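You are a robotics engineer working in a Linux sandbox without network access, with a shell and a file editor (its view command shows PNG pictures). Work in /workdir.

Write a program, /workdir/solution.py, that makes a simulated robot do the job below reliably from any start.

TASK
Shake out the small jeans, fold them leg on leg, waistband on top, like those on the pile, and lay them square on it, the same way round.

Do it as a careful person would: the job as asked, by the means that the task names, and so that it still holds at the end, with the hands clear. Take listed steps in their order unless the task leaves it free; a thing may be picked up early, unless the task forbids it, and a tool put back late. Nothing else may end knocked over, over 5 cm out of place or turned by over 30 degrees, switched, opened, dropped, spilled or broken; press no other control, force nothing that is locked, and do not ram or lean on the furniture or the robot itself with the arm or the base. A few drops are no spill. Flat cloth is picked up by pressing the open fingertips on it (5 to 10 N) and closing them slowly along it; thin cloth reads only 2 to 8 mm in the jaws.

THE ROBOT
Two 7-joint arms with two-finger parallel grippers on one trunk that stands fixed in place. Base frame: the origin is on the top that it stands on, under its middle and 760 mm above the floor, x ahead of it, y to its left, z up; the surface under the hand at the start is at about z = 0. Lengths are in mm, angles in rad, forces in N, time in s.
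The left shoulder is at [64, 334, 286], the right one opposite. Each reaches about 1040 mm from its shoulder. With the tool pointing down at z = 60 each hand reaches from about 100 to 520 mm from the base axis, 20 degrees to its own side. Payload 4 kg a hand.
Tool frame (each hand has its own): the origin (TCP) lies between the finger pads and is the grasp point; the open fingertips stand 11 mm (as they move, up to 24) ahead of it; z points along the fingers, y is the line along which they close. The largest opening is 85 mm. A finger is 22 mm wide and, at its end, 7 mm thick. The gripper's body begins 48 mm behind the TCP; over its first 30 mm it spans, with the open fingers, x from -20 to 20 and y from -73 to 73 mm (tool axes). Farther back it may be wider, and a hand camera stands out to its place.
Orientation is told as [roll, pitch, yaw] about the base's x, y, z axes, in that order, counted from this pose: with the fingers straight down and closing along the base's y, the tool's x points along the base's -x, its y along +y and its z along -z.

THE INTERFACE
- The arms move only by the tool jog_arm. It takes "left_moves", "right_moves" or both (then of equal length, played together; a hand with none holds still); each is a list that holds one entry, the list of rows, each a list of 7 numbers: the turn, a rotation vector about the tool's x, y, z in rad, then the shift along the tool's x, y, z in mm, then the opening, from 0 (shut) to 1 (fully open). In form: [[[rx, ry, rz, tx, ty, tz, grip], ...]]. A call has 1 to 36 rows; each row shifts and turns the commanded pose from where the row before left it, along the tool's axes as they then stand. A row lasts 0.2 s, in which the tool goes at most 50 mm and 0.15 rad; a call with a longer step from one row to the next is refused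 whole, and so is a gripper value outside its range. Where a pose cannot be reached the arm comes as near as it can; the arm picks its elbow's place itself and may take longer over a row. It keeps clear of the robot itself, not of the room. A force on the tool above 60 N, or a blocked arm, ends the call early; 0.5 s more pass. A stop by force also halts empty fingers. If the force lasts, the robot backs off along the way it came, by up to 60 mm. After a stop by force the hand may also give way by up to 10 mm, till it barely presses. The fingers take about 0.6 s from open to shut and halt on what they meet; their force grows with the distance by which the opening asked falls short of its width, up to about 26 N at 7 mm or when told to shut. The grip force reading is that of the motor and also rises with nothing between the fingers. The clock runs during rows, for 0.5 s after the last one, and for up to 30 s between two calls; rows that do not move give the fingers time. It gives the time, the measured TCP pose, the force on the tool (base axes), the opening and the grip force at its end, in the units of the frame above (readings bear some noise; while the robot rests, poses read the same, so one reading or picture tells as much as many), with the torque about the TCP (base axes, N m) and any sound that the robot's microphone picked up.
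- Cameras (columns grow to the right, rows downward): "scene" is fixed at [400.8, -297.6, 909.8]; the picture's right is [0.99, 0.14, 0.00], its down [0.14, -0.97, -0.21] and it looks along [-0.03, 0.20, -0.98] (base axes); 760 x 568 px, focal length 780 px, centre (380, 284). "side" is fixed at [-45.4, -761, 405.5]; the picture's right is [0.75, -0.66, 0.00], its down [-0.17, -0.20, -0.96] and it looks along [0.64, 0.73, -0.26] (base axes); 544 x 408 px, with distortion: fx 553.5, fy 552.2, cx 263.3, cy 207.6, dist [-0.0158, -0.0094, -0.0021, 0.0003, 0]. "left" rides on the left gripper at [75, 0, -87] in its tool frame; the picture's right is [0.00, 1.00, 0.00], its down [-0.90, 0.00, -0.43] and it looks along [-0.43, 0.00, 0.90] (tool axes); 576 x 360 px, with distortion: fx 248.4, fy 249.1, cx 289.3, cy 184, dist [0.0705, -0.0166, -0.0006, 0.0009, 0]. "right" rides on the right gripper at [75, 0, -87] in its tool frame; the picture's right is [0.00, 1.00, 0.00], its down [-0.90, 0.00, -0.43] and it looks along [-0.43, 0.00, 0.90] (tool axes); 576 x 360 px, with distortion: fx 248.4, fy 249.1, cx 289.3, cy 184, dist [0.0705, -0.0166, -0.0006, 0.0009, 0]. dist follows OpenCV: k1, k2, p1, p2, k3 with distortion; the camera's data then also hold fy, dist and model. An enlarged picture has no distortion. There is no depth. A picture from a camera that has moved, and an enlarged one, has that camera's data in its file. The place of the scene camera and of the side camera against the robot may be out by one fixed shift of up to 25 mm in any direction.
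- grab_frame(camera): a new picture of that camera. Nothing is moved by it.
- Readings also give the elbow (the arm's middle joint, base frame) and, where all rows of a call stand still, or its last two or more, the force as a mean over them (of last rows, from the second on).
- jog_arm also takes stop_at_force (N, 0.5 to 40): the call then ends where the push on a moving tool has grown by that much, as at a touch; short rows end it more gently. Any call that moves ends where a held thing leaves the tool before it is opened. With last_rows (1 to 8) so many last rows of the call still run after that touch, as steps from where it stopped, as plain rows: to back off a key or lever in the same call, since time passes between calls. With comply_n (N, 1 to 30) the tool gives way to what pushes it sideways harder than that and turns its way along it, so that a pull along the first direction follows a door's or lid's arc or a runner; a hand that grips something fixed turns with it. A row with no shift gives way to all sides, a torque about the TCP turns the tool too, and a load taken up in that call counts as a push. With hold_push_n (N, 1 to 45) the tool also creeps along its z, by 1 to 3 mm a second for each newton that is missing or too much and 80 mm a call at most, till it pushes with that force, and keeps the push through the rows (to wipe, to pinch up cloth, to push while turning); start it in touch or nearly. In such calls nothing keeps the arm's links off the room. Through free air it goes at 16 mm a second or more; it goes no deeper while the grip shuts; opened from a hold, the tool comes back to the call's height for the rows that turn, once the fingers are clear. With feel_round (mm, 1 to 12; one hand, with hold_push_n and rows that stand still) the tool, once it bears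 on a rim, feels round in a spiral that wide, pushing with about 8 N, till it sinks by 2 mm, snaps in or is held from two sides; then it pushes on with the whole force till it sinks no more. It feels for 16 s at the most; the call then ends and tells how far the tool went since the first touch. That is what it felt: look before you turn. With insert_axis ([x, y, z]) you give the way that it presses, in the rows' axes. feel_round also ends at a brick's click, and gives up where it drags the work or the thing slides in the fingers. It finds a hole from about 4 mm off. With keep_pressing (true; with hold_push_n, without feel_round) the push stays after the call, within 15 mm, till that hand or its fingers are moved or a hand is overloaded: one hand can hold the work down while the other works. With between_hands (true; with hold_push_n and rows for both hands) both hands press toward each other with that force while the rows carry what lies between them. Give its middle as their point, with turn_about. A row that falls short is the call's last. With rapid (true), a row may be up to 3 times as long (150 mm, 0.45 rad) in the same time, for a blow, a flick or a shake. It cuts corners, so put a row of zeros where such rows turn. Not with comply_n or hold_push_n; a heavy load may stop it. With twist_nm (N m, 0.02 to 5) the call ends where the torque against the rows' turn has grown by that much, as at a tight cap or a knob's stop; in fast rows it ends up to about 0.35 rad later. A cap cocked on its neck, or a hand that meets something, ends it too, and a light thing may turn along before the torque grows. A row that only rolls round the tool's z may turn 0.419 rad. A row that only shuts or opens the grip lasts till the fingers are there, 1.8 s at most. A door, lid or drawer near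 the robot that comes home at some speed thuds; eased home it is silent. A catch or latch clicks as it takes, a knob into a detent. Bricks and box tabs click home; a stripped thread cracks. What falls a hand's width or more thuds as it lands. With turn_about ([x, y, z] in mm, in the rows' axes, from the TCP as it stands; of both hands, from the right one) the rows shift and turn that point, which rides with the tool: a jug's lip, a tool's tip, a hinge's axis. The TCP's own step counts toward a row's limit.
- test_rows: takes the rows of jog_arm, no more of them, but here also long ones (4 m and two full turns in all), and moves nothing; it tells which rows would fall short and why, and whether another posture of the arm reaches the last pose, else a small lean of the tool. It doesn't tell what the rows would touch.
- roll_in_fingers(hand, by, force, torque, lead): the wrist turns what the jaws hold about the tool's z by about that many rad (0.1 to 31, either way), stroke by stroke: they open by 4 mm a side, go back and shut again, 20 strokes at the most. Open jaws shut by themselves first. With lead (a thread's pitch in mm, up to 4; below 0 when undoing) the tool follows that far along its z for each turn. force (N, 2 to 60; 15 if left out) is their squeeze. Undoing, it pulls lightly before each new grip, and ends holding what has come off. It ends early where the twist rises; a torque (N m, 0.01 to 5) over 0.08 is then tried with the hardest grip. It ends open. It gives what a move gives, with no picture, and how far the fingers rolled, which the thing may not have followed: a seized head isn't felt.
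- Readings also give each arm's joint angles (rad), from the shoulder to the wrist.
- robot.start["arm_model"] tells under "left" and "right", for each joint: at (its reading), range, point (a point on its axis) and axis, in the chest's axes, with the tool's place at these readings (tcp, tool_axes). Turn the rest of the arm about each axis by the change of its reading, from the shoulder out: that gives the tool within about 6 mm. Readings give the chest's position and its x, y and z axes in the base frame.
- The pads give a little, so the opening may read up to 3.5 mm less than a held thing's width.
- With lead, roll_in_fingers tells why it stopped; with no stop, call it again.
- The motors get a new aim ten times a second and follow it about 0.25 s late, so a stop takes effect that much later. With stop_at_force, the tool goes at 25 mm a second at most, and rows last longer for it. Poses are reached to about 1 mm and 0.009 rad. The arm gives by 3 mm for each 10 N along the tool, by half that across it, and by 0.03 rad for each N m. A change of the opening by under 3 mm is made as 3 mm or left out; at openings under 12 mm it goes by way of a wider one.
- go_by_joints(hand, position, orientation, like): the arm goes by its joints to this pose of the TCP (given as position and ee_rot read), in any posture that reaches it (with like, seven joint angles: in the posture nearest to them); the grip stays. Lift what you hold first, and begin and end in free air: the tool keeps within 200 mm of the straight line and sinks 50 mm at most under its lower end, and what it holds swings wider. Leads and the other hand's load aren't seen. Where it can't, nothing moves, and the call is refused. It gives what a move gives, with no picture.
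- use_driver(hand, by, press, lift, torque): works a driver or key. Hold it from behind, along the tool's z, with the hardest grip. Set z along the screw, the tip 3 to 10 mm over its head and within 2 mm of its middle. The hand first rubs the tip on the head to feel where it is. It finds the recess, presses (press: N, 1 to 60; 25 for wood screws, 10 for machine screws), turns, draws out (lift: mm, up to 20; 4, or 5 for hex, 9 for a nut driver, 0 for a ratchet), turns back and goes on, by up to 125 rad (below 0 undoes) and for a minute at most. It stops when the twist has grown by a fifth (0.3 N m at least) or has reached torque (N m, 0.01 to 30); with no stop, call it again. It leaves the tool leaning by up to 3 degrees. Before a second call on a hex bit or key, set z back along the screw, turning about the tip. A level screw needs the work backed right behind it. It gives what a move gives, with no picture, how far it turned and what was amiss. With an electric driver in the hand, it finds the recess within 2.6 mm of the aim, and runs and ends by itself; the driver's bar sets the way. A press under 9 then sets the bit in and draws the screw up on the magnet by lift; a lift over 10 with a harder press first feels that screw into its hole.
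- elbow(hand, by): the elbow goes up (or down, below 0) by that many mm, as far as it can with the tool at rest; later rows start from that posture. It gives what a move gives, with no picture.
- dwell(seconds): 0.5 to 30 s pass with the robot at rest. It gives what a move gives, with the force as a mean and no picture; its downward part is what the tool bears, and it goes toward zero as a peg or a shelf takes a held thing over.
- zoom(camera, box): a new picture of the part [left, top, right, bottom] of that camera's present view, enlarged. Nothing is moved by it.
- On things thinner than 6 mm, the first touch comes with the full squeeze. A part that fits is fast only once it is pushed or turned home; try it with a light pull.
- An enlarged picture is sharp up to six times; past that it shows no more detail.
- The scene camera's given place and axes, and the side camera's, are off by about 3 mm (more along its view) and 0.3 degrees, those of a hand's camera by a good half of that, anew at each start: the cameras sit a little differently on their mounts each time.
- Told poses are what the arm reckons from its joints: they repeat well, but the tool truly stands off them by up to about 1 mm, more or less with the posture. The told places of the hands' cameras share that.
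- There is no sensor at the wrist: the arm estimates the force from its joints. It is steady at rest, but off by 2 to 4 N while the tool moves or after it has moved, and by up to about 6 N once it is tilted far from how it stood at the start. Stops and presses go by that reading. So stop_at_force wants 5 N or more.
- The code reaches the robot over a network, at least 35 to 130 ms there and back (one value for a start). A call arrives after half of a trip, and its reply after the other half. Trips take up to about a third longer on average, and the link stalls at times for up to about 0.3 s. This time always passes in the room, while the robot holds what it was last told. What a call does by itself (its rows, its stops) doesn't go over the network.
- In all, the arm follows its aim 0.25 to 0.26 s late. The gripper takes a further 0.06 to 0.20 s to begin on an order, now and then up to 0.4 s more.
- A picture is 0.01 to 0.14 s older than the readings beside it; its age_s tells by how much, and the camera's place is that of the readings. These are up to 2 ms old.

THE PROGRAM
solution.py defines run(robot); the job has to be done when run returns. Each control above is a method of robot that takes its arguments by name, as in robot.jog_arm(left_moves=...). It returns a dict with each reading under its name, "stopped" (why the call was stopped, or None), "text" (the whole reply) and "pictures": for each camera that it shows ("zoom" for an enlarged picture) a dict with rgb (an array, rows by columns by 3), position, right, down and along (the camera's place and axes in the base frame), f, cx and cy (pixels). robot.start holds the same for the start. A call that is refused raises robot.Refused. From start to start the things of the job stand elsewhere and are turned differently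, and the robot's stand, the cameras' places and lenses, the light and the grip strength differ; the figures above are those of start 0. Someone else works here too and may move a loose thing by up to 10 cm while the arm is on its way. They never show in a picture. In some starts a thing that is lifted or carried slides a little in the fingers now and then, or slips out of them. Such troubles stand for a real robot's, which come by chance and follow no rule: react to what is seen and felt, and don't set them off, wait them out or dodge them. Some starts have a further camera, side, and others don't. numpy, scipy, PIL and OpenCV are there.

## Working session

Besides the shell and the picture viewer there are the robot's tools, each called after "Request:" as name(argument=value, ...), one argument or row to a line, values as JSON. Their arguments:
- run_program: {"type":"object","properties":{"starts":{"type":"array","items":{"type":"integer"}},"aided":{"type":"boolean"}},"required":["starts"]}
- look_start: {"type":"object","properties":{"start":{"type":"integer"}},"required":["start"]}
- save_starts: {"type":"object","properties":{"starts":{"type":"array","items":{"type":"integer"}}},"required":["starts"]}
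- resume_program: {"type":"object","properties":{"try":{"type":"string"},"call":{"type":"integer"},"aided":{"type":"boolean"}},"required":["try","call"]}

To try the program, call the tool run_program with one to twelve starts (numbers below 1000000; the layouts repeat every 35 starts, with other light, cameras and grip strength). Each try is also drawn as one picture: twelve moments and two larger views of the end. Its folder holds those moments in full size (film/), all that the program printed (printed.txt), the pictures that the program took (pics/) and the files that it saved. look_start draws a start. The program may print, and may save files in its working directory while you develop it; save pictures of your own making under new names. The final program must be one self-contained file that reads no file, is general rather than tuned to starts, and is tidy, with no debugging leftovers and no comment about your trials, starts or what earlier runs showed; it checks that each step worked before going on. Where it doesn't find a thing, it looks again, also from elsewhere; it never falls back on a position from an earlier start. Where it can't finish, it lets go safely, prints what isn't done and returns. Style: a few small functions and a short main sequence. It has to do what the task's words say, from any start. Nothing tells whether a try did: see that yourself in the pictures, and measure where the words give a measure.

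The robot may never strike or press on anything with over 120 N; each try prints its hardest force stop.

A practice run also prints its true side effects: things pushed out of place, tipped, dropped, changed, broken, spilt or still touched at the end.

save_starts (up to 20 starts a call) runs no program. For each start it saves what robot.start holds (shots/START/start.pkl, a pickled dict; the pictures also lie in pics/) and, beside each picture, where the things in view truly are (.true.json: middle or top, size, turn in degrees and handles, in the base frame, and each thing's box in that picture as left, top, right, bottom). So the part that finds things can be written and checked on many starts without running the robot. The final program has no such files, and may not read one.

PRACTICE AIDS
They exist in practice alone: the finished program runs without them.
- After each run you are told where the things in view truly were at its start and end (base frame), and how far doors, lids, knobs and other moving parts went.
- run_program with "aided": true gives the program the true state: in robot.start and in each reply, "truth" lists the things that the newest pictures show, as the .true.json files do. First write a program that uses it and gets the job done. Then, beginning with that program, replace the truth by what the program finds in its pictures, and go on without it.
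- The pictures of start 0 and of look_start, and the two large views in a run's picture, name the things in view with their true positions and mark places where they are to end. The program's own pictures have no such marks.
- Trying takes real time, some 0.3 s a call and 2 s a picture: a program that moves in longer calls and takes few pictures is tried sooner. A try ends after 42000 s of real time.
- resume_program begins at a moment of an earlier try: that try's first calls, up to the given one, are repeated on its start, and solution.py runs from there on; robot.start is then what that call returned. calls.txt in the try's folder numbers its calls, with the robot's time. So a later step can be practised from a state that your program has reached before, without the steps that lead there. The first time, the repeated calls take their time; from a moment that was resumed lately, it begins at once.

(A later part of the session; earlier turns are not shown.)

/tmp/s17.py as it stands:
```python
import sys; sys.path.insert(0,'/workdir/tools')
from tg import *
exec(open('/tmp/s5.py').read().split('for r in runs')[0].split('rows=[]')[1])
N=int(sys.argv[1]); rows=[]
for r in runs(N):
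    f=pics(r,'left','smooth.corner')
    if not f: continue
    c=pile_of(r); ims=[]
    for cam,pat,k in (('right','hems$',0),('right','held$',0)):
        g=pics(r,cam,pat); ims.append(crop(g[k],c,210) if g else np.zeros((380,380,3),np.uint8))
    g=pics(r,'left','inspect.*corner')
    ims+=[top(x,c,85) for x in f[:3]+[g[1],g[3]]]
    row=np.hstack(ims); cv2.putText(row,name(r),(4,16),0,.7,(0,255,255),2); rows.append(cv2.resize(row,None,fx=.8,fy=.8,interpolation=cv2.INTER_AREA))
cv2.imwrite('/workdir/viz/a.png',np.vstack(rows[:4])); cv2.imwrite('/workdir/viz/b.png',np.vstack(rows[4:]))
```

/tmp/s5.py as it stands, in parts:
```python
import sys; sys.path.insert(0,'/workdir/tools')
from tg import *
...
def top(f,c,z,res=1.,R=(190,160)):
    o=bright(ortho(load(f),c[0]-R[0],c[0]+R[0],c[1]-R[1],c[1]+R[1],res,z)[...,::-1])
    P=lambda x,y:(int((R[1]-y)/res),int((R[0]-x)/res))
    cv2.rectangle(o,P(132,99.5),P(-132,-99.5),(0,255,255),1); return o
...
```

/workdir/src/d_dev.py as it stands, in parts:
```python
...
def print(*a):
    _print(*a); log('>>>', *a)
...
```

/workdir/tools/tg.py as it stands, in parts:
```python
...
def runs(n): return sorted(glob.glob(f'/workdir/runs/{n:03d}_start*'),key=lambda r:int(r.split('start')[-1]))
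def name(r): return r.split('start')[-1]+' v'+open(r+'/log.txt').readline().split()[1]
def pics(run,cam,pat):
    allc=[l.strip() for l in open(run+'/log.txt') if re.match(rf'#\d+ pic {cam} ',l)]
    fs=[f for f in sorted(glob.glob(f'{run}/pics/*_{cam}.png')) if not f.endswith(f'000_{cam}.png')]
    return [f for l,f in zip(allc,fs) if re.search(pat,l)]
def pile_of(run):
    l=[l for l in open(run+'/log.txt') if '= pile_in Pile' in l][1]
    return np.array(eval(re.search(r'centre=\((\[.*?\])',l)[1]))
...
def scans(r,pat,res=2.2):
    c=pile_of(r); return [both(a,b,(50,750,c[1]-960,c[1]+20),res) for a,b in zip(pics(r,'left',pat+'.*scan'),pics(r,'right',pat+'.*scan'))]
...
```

View /workdir/viz/a.png

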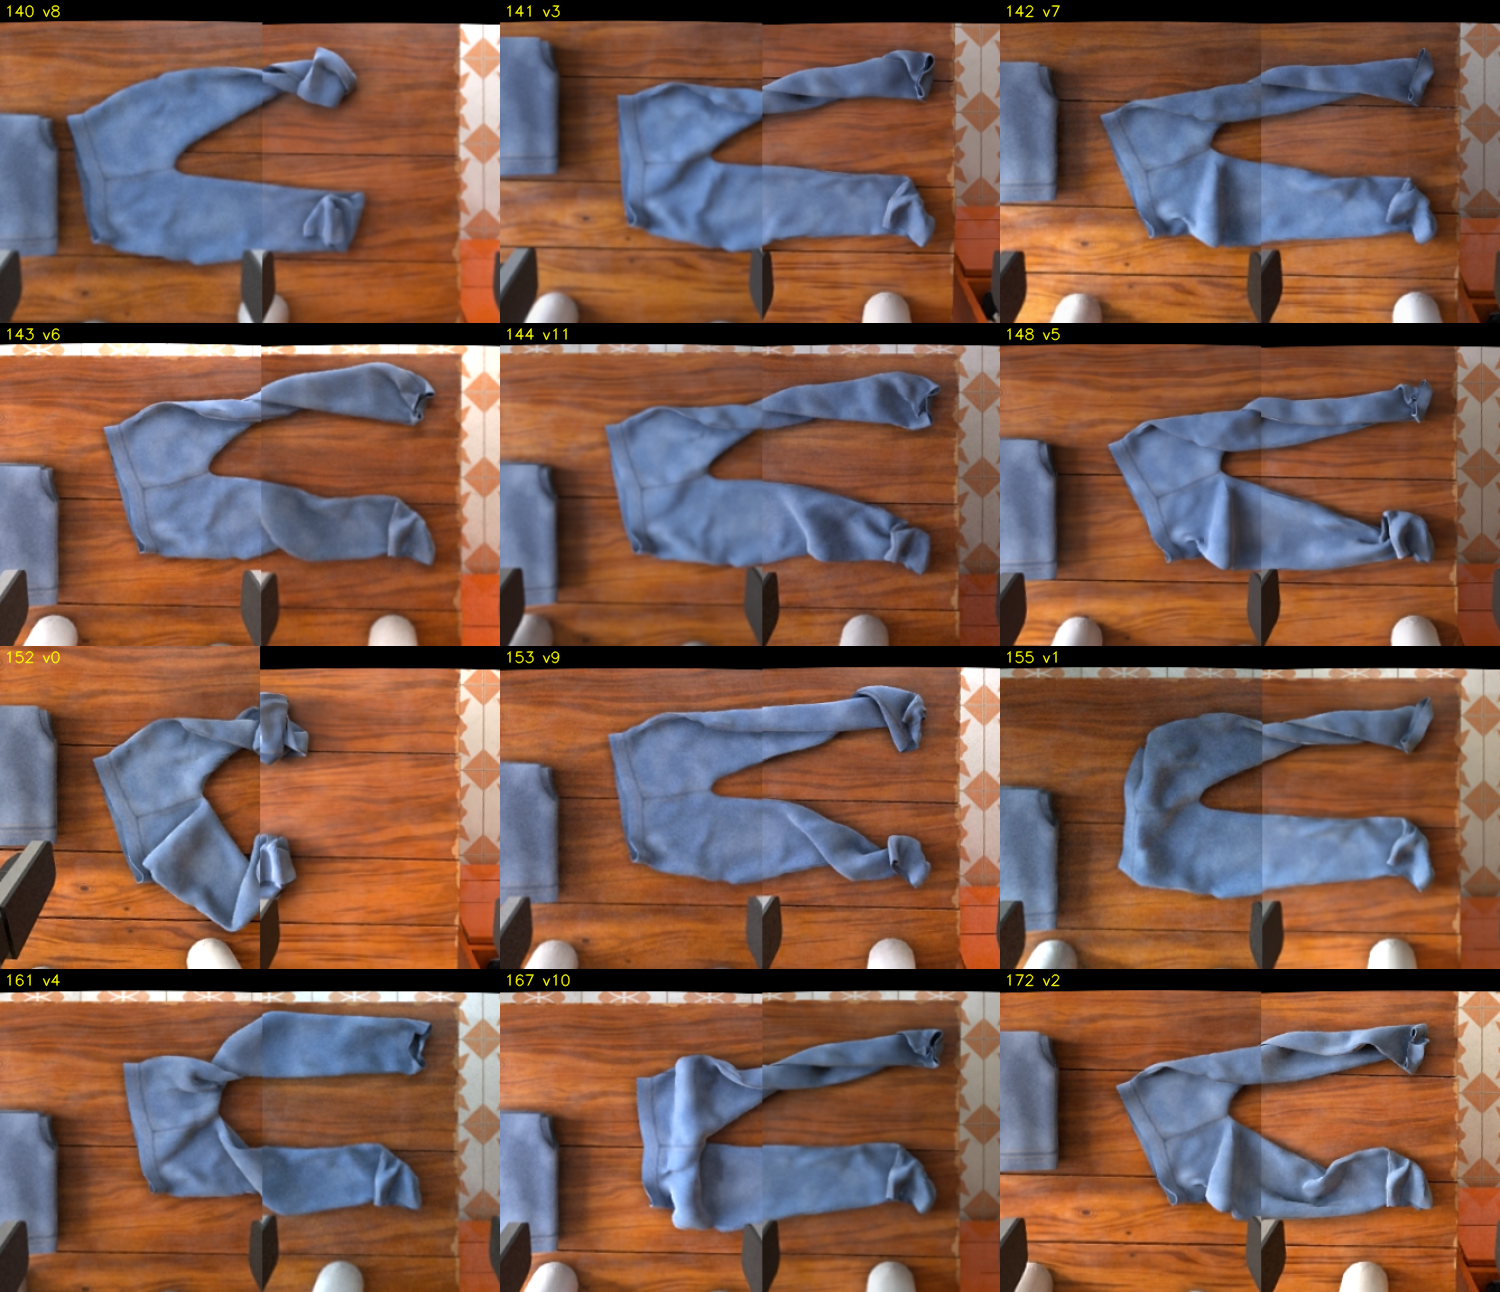

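View /workdir/viz/b.png

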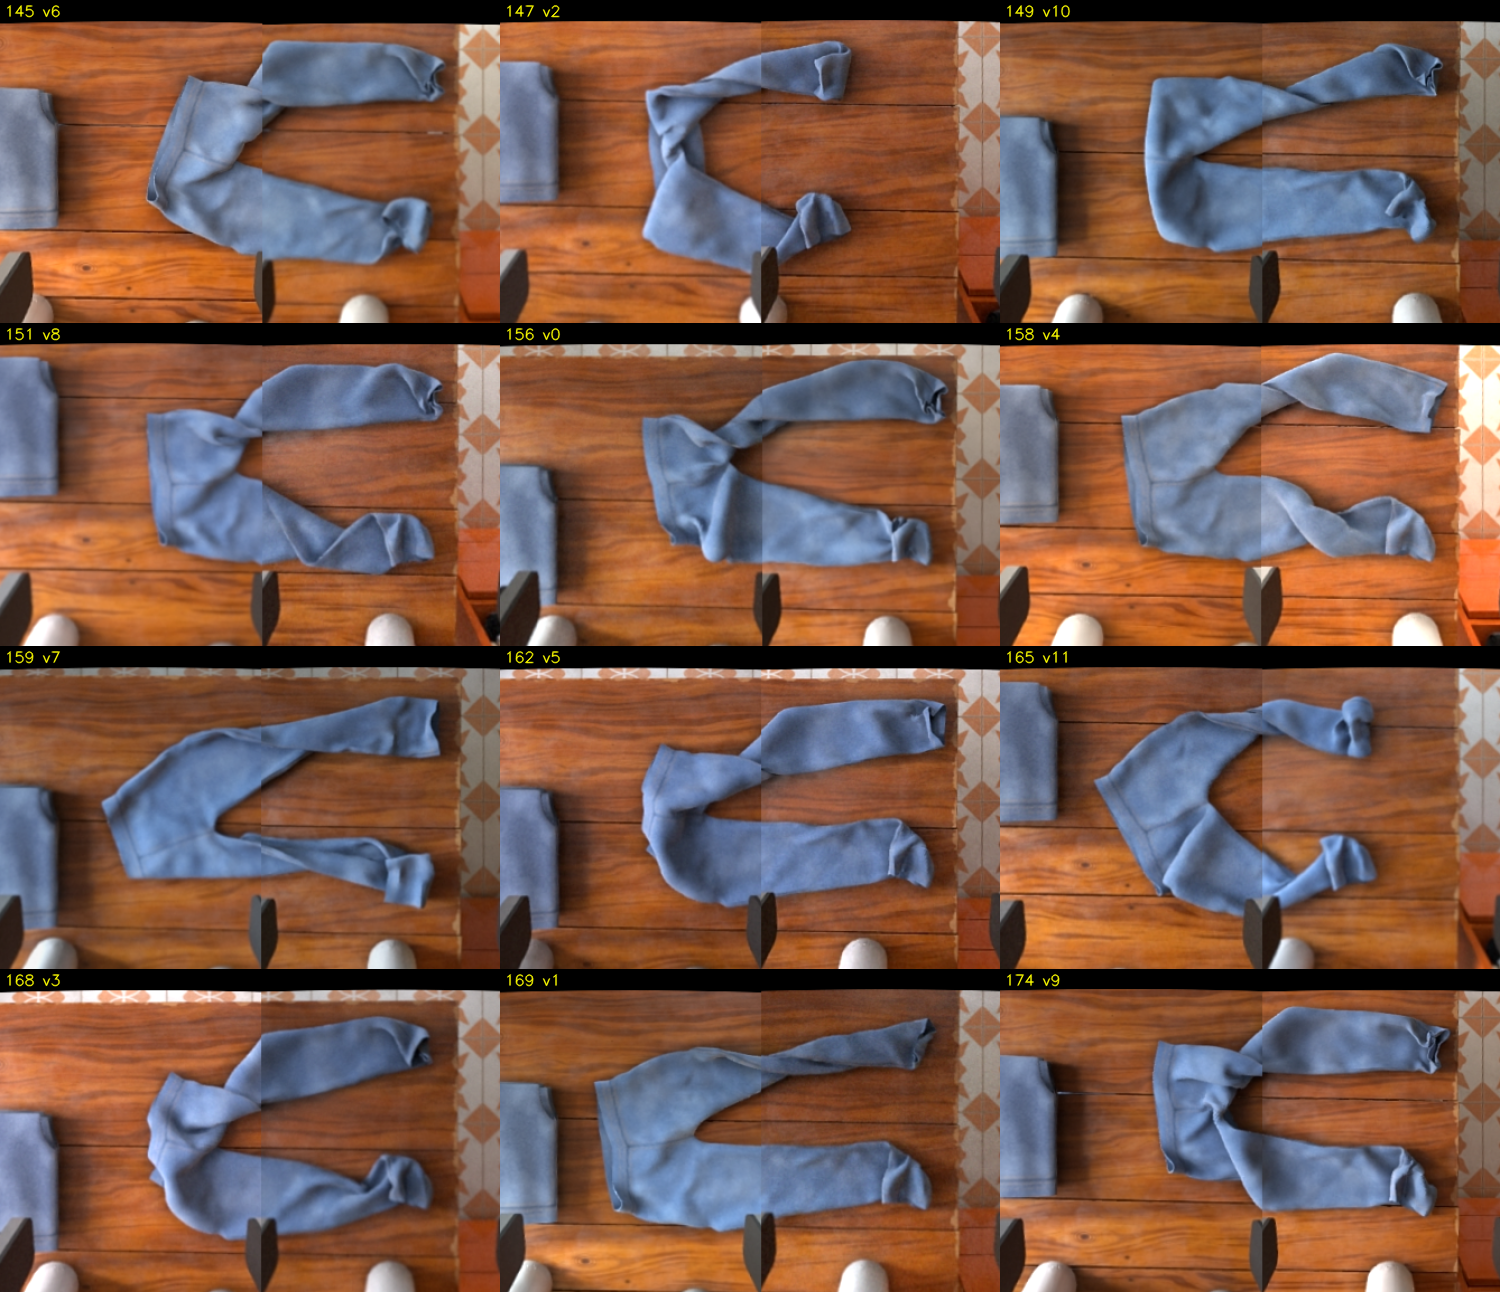

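```bash
cd /workdir; for n in 013 014 015; do for r in runs/${n}_start*; do if grep -q overhang $r/log.txt; then echo "== $r $(head -1 $r/log.txt | cut -c1-90)"; grep -h "   strip\|   sway\|overhang\|= find_strip\|= rumpled" $r/log.txt | cut -c1-260; fi; done; done 2>&1 | tail -120
```

```text
   sway {'left': np.float64(-0.9225425333540048),'right': np.float64(-6.57862162137951)} {'left': array([0.00179016,0.05400733]),'right': array([0.0032464 ,0.63699173])}
#137 [306.4/8335] overhang.swing s0 l:[500,268,401] w85.2 F[0,1,0] L[10,0] Y0 E[132,313,700] q[0.3,0.2,0.2,1.3,-0.0,1.4,-0.1] r:[430,76,450] w85.2 F[2,0,2] L[6,21] Y-0 E[174,-251,683] q[0.6,0.3,-0.1,1.0,-0.2,1.4,-0.7] 
#138 pic left overhang
#139 [309.6/8348] overhang.swing s0 l:[244,464,400] w85.2 F[2,0,-1] L[10,0] Y0 E[-55,264,685] q[-0.6,-0.3,0.2,1.8,-0.1,1.5,0.7] r:[430,76,450] w85.2 F[2,0,2] L[6,21] Y-0 E[174,-251,683] q[0.6,0.3,-0.1,1.0,-0.2,1.4,-0.7] 
#140 pic left overhang
   overhang far right near left [24.0,252.0,2.0,2.0]
#141 pic scene post .overhang
#142 pic side post .overhang
#143 pic right post .overhang
== runs/014_start180 variant 1 {'LAY_START': 5,'GLIDE': [(20,12),(290,122)],'HEM_INSET': 55,'SWING': False}
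   strip 206.4 710.5 [[-74.6,-90.7,-106.8,-119.0,-128.7,-118.8,-92.7,-114.7,-114.6,-114.5,-110.5],[65.9,73.9,76.0,73.7,60.0,53.6,46.1,37.6,27.9,18.1,22.5]]
   = find_strip Strip(waist=([337.96,234.90]),hem=([289.78,-473.97]),bulge=(-26.77))
   sway {'left': np.float64(-1.8514522329728453),'right': np.float64(-4.3835756155530925)} {'left': array([-0.00314038, 0.10699581]),'right': array([-0.00252314, 0.58501343])}
   = rumpled np.float32(0.42)
   = rumpled np.float32(0.29)
   overhang (-1,1) [62.0,2.0]
   overhang (1,-1) [2.0,28.0]
   = rumpled np.float32(0.28)
== runs/014_start185 variant 10 {'LAY_START': 35,'GLIDE': [(20,22),(250,125)],'HEM_INSET': 32,'SWING': True}
   strip 193.3 737.1 [[-55.4,-80.3,-94.0,-101.6,-107.3,-98.7,-86.2,-81.7,-77.1,-72.6,-73.8],[65.5,78.2,82.7,84.7,69.3,62.3,60.6,53.2,47.9,50.5,50.4]]
   = find_strip Strip(waist=([332.46,265.92]),hem=([276.53,-469.00]),bulge=(-11.99))
   sway {'left': np.float64(-2.2001801927669526),'right': np.float64(4.236943562190548)} {'left': array([-0.00191353, 0.14600106]),'right': array([0.00152652,0.57799798])}
   = rumpled np.float32(0.45)
   = rumpled np.float32(0.32)
   overhang (-1,1) [-6.0,6.0]
   overhang (1,-1) [10.0,4.0]
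   = rumpled np.float32(0.34)
== runs/014_start187 variant 8 {'LAY_START': 35,'GLIDE': [(20,22),(250,125)],'HEM_INSET': 55,'SWING': True}
   strip 186.0 729.0 [[-68.9,-72.6,-86.3,-92.0,-97.5,-91.2,-83.1,-76.7,-74.5,-73.9,-69.9],[63.2,69.7,79.9,84.3,74.6,68.9,65.2,59.5,59.8,60.1,56.4]]
   = find_strip Strip(waist=([316.20,-50.05]),hem=([336.79,-778.79]),bulge=(-8.13))
   sway {'left': np.float64(-1.8762535231385655),'right': np.float64(1.5524965110526432)} {'left': array([-2.82488352e-11,-9.99600922e-10]),'right': array([-0.00702563,-0.00697422])}
   = rumpled np.float32(0.51)
   = rumpled np.float32(0.11)
   overhang (-1,1) [20.0,2.0]
   overhang (1,-1) [4.0,0.0]
   = rumpled np.float32(0.11)
== runs/015_start145 variant 6 {'DROP': 0,'LEVEL': 1,'SLIDE_PUSH': 7}
   strip 201.2 725.2 [[-62.4,-96.2,-114.5,-118.7,-126.8,-118.6,-92.6,-100.6,-92.5,-84.5,-80.4],[54.0,64.1,72.1,66.0,69.8,64.3,64.2,62.4,58.4,56.0,50.5]]
   = find_strip Strip(waist=([337.74,236.18]),hem=([288.81,-487.36]),bulge=(-27.55))
   sway {'left': np.float64(-1.5221451217841617),'right': np.float64(-2.1000339756851463)} {'left': array([0.00020841,0.10099978]),'right': array([-0.00180485, 0.57999795])}
   = rumpled np.float32(0.51)
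   = rumpled np.float32(0.35)
   = rumpled np.float32(0.17)
   overhang (-1,1) [16.0,2.0]
   overhang (1,-1) [10.0,18.0]
   = rumpled np.float32(0.16)
   overhang (-1,1) [14.0,4.0]
   overhang (1,-1) [16.0,18.0]
== runs/015_start151 variant 8 {'DROP': 0,'LEVEL': 1,'SLIDE_PUSH': 3}
   strip 205.0 748.5 [[-47.2,-82.9,-98.6,-110.3,-121.3,-113.9,-102.3,-98.5,-90.5,-87.1,-81.0],[69.5,72.9,80.9,79.1,82.2,82.7,78.9,74.7,70.3,66.1,65.3]]
   = find_strip Strip(waist=([381.44,277.78]),hem=([260.73,-460.89]),bulge=(-19.06))
   sway {'left': np.float64(-1.4815627570858392),'right': np.float64(-0.2620398545331293)} {'left': array([-0.00143241, 0.09799462]),'right': array([-0.00283427, 0.68399965])}
   = rumpled np.float32(0.51)
   = rumpled np.float32(0.50)
   = rumpled np.float32(0.42)
   overhang (-1,1) [2.0,2.0]
   overhang (1,-1) [12.0,8.0]
   = rumpled np.float32(0.43)
   overhang (-1,1) [2.0,2.0]
   overhang (1,-1) [22.0,8.0]
== runs/015_start156 variant 0 {'DROP': 0,'LEVEL': 1,'SLIDE_PUSH': 3}
   strip 189.2 739.9 [[-73.6,-83.5,-99.6,-107.3,-113.1,-108.6,-98.0,-93.6,-87.2,-80.8,-80.1],[67.3,71.7,73.7,74.0,60.9,54.8,53.7,51.9,47.6,40.9,46.5]]
   = find_strip Strip(waist=([359.73,277.87]),hem=([280.58,-457.79]),bulge=(-20.60))
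   sway {'left': np.float64(-1.5761661380848226),'right': np.float64(3.446441194100241)} {'left': array([-0.00069111, 0.10499773]),'right': array([-0.00388932, 0.58000604])}
   = rumpled np.float32(0.30)
   = rumpled np.float32(0.30)
   = rumpled np.float32(0.24)
   overhang (-1,1) [22.0,0.0]
   overhang (1,-1) [10.0,30.0]
   = rumpled np.float32(0.25)
   overhang (-1,1) [22.0,0.0]
   overhang (1,-1) [18.0,30.0]
== runs/015_start158 variant 4 {'DROP': 0,'LEVEL': 1,'SLIDE_PUSH': 3}
   strip 208.1 723.1 [[-79.0,-93.0,-107.7,-112.7,-121.9,-115.0,-106.1,-99.3,-92.4,-85.2,-78.3],[67.8,76.7,79.6,76.3,83.5,77.3,71.8,68.0,64.1,63.0,59.7]]
   = find_strip Strip(waist=([390.51,340.08]),hem=([283.69,-375.05]),bulge=(-20.53))
   sway {'left': np.float64(-1.2856826022273433),'right': np.float64(1.505442823929223)} {'left': array([0.00483434,0.10300748]),'right': array([0.00145463,0.68200091])}
   = rumpled np.float32(0.29)
   = rumpled np.float32(0.27)
   = rumpled np.float32(0.23)
   overhang (-1,1) [6.0,2.0]
   overhang (1,-1) [16.0,28.0]
   = rumpled np.float32(0.24)
   overhang (-1,1) [4.0,2.0]
   overhang (1,-1) [20.0,28.0]
== runs/015_start165 variant 11 {'DROP': 28,'LEVEL': 0,'SLIDE_PUSH': 7}
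   strip 175.2 726.2 [[-68.7,-79.8,-90.8,-95.9,-98.8,-88.0,-79.0,-70.2,-67.3,-62.3,-63.4],[63.5,66.4,73.2,74.3,71.2,72.1,71.0,70.0,70.9,67.8,66.7]]
   = find_strip Strip(waist=([318.23,96.15]),hem=([331.26,-629.90]),bulge=(-13.00))
   sway {'left': np.float64(0.2798585440028373),'right': np.float64(-3.237954016644984)} {'left': array([-0.00302128,-0.00899286]),'right': array([-0.00544674, 0.31102852])}
   = rumpled np.float32(0.36)
   = rumpled np.float32(0.21)
   = rumpled np.float32(0.17)
   overhang (-1,1) [6.0,2.0]
   overhang (1,-1) [2.0,0.0]
   = rumpled np.float32(0.16)
   overhang (-1,1) [4.0,2.0]
   overhang (1,-1) [6.0,0.0]
== runs/015_start169 variant 1 {'DROP': 28,'LEVEL': 0,'SLIDE_PUSH': 3}
   strip 211.5 725.7 [[-56.4,-68.4,-93.9,-109.9,-123.6,-75.3,-100.9,-94.8,-88.5,-80.2,-73.9],[49.7,68.0,78.3,86.6,82.8,81.1,79.2,77.4,75.9,70.1,68.1]]
   = find_strip Strip(waist=([305.21,201.30]),hem=([277.74,-523.90]),bulge=(-18.40))
   sway {'left': np.float64(-1.685771397706244),'right': np.float64(2.0481557363512723)} {'left': array([0.00147074,0.10100903]),'right': array([0.00352369,0.52499594])}
   = rumpled np.float32(0.75)
   = rumpled np.float32(0.61)
   = rumpled np.float32(0.61)
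   overhang (-1,1) [2.0,2.0]
   overhang (1,-1) [44.0,282.0]
   = rumpled np.float32(0.64)
   overhang (-1,1) [2.0,2.0]
   overhang (1,-1) [46.0,284.0]
== runs/015_start174 variant 9 {'DROP': 28,'LEVEL': 0,'SLIDE_PUSH': 3}
   strip 202.5 707.4 [[-78.4,-96.1,-107.8,-119.9,-129.8,-125.6,-105.3,-125.2,-127.0,-108.8,-64.4],[66.4,68.6,64.7,58.8,67.2,69.4,67.1,65.9,61.8,56.0,50.4]]
   = find_strip Strip(waist=([349.43,284.09]),hem=([299.86,-421.56]),bulge=(-31.19))
   sway {'left': np.float64(-1.592302958155698),'right': np.float64(-4.116763333290645)} {'left': array([0.0043382 ,0.09598506]),'right': array([-0.00110698, 0.68402915])}
   = rumpled np.float32(1.55)
   = rumpled np.float32(0.38)
   = rumpled np.float32(0.34)
   overhang (-1,1) [14.0,0.0]
   overhang (1,-1) [4.0,54.0]
   = rumpled np.float32(0.34)
   overhang (-1,1) [14.0,0.0]
   overhang (1,-1) [12.0,52.0]
```

```bash
cd /workdir; python3 /tmp/s17.py 15; cat tools/lib.py | head -50
```

```text
import numpy as np, cv2, json, pickle
from scipy.spatial.transform import Rotation as Rot
R0=np.diag([-1.,1,-1])
def project(c,P):
    P=np.asarray(P,float); d=P-np.asarray(c['position'])
    x,y,z=d@np.asarray(c['right']),d@np.asarray(c['down']),d@np.asarray(c['along'])
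    ok=z>1; z=np.where(ok,z,1); x,y=x/z,y/z
    if c.get('dist') is not None:
        k1,k2,p1,p2,k3=c['dist']; r=x*x+y*y; ok&=r<2.6
        s=1+k1*r+k2*r*r+k3*r**3
        x,y=x*s+2*p1*x*y+p2*(r+2*x*x),y*s+p1*(r+2*y*y)+2*p2*x*y
    u=np.stack([c['f']*x+c['cx'],c.get('fy',c['f'])*y+c['cy']],-1)
    u[~ok]=-1e4
    return u
def ray(c,uv):
    uv=np.asarray(uv,float).reshape(-1,1,2)
    K=np.array([[c['f'],0,c['cx']],[0,c.get('fy',c['f']),c['cy']],[0,0,1]])
    n=cv2.undistortPoints(uv,K,np.asarray(c.get('dist',np.zeros(5)),float))[:,0]
    return n[:,:1]*np.asarray(c['right'])+n[:,1:]*np.asarray(c['down'])+np.asarray(c['along'])
def onplane(c,uv,z=0):
    d=ray(c,uv); p=np.asarray(c['position']); return p+d*((z-p[2])/d[:,2:])
def ortho(c,x0=-100,x1=900,y0=-900,y1=900,res=2,z=0):
    # picture: up = +x, left = +y
    xs=np.arange(x1,x0,-res); ys=np.arange(y1,y0,-res)
    X,Y=np.meshgrid(xs,ys,indexing='ij'); u=project(c,np.stack([X,Y,np.full(X.shape,z)],-1)).astype(np.float32)
    return cv2.remap(c['rgb'],u[...,0],u[...,1],cv2.INTER_LINEAR)
def load(path):
    c=json.load(open(path[:-4]+'.json')); c['rgb']=cv2.imread(path)[...,::-1].copy(); return c
def start(s): return pickle.load(open(f'/workdir/shots/{s}/start.pkl','rb'))
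```

View /workdir/viz/a.png

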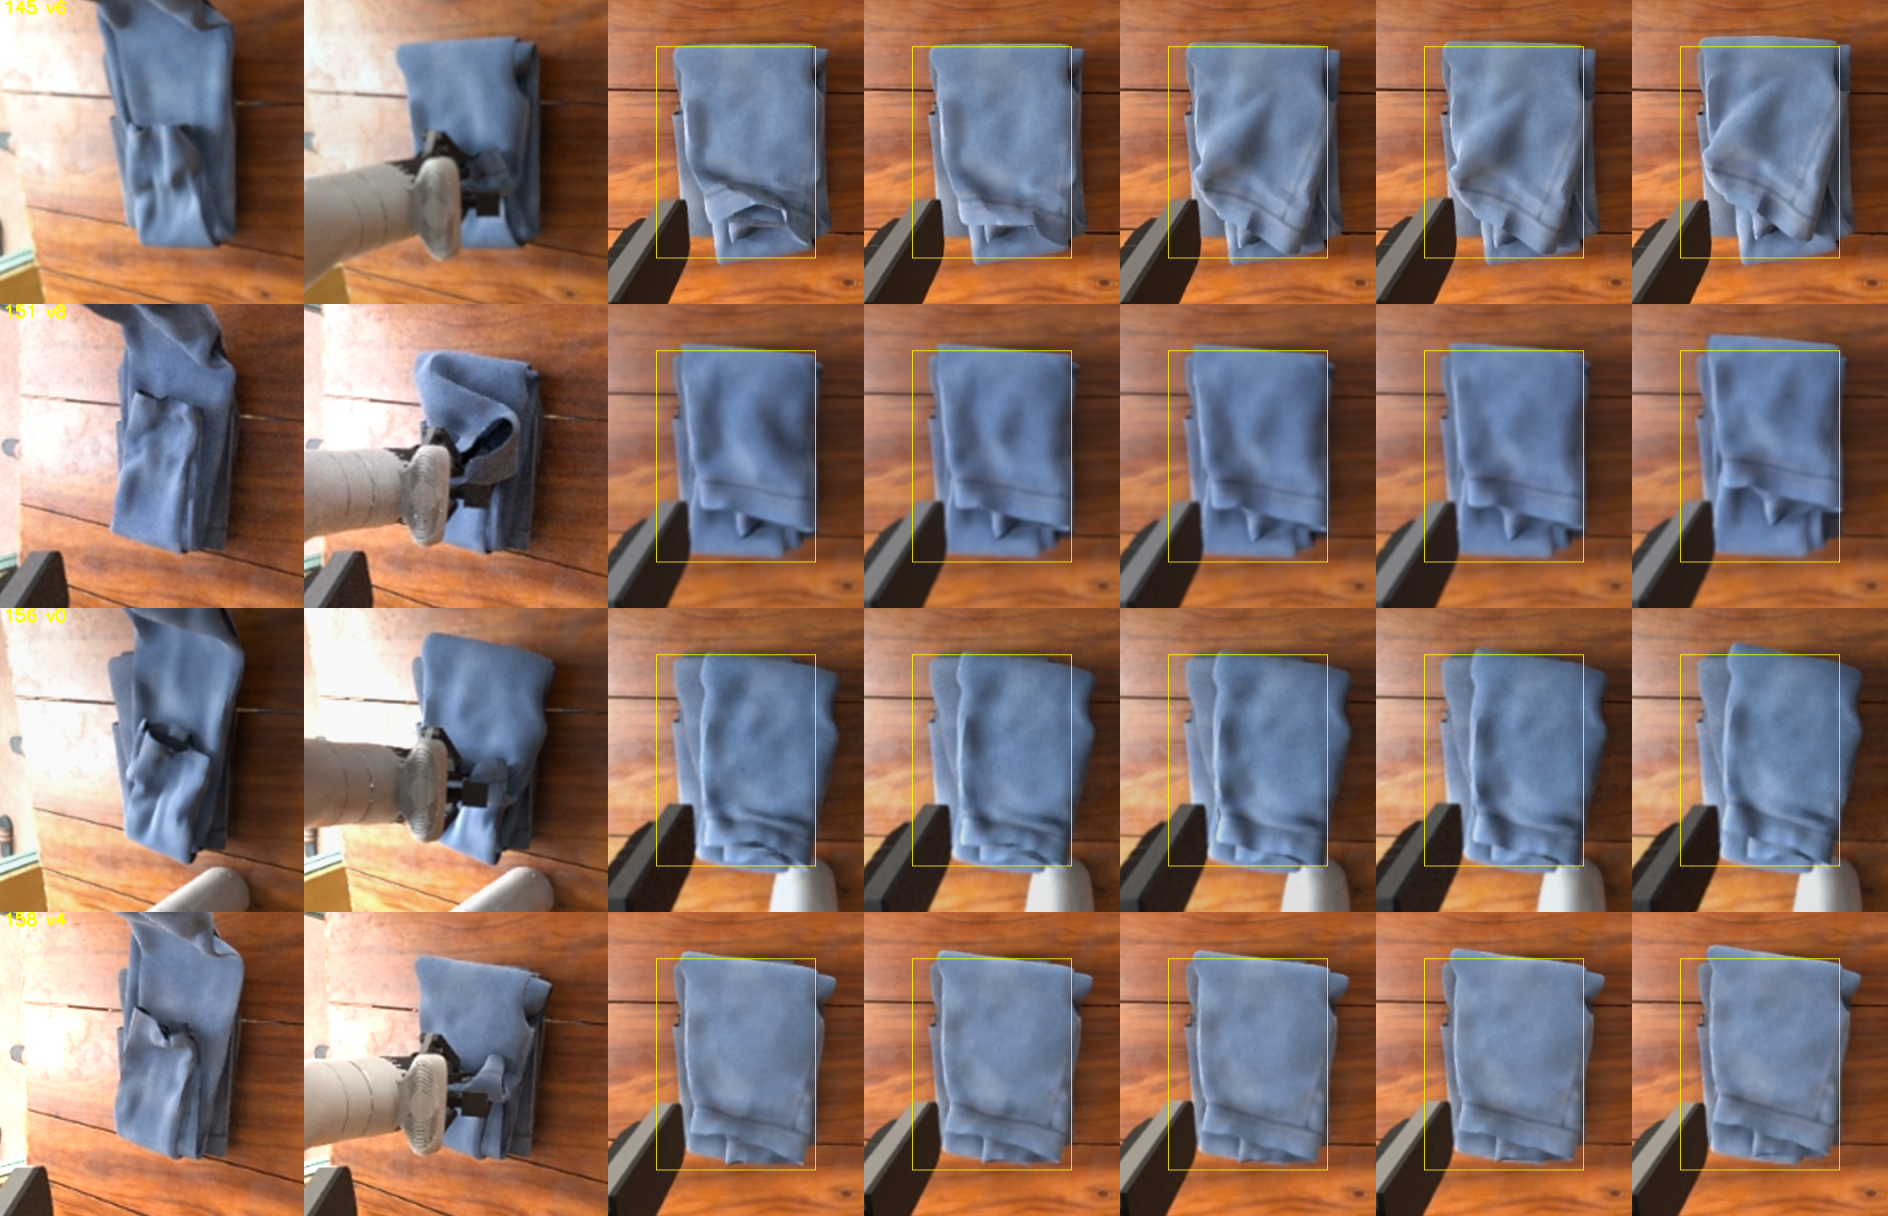

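```bash
cd /workdir; cat > /tmp/s19.py <<'E'
import sys; sys.path.insert(0,'/workdir/tools')
from tg import *
exec(open('/tmp/s5.py').read().split('for r in runs')[0].split('rows=[]')[1])
cols=[]
for N in (14,15):
 for r in runs(N):
    g=pics(r,'left','inspect.*corner')
    if len(g)<2: continue
    c=pile_of(r); s=scans(r,'find_strip',2.2)[-1]; s=cv2.resize(cv2.rotate(s[60:300],cv2.ROTATE_90_CLOCKWISE),(200,380))
    col=np.hstack([s,top(g[0],c,85,R=(190,140)),top(g[1],c,85,R=(190,140))]); cv2.putText(col,name(r),(4,16),0,.7,(0,255,255),2); cols.append(col)
cols+= [cols[0]*0]*(-len(cols)%2)
im=np.vstack([np.hstack(cols[i:i+2]) for i in range(0,len(cols),2)]); cv2.imwrite('/workdir/viz/a.png',im); print(im.shape)
E
python3 /tmp/s19.py
```

```text
(1900, 1520, 3)
```

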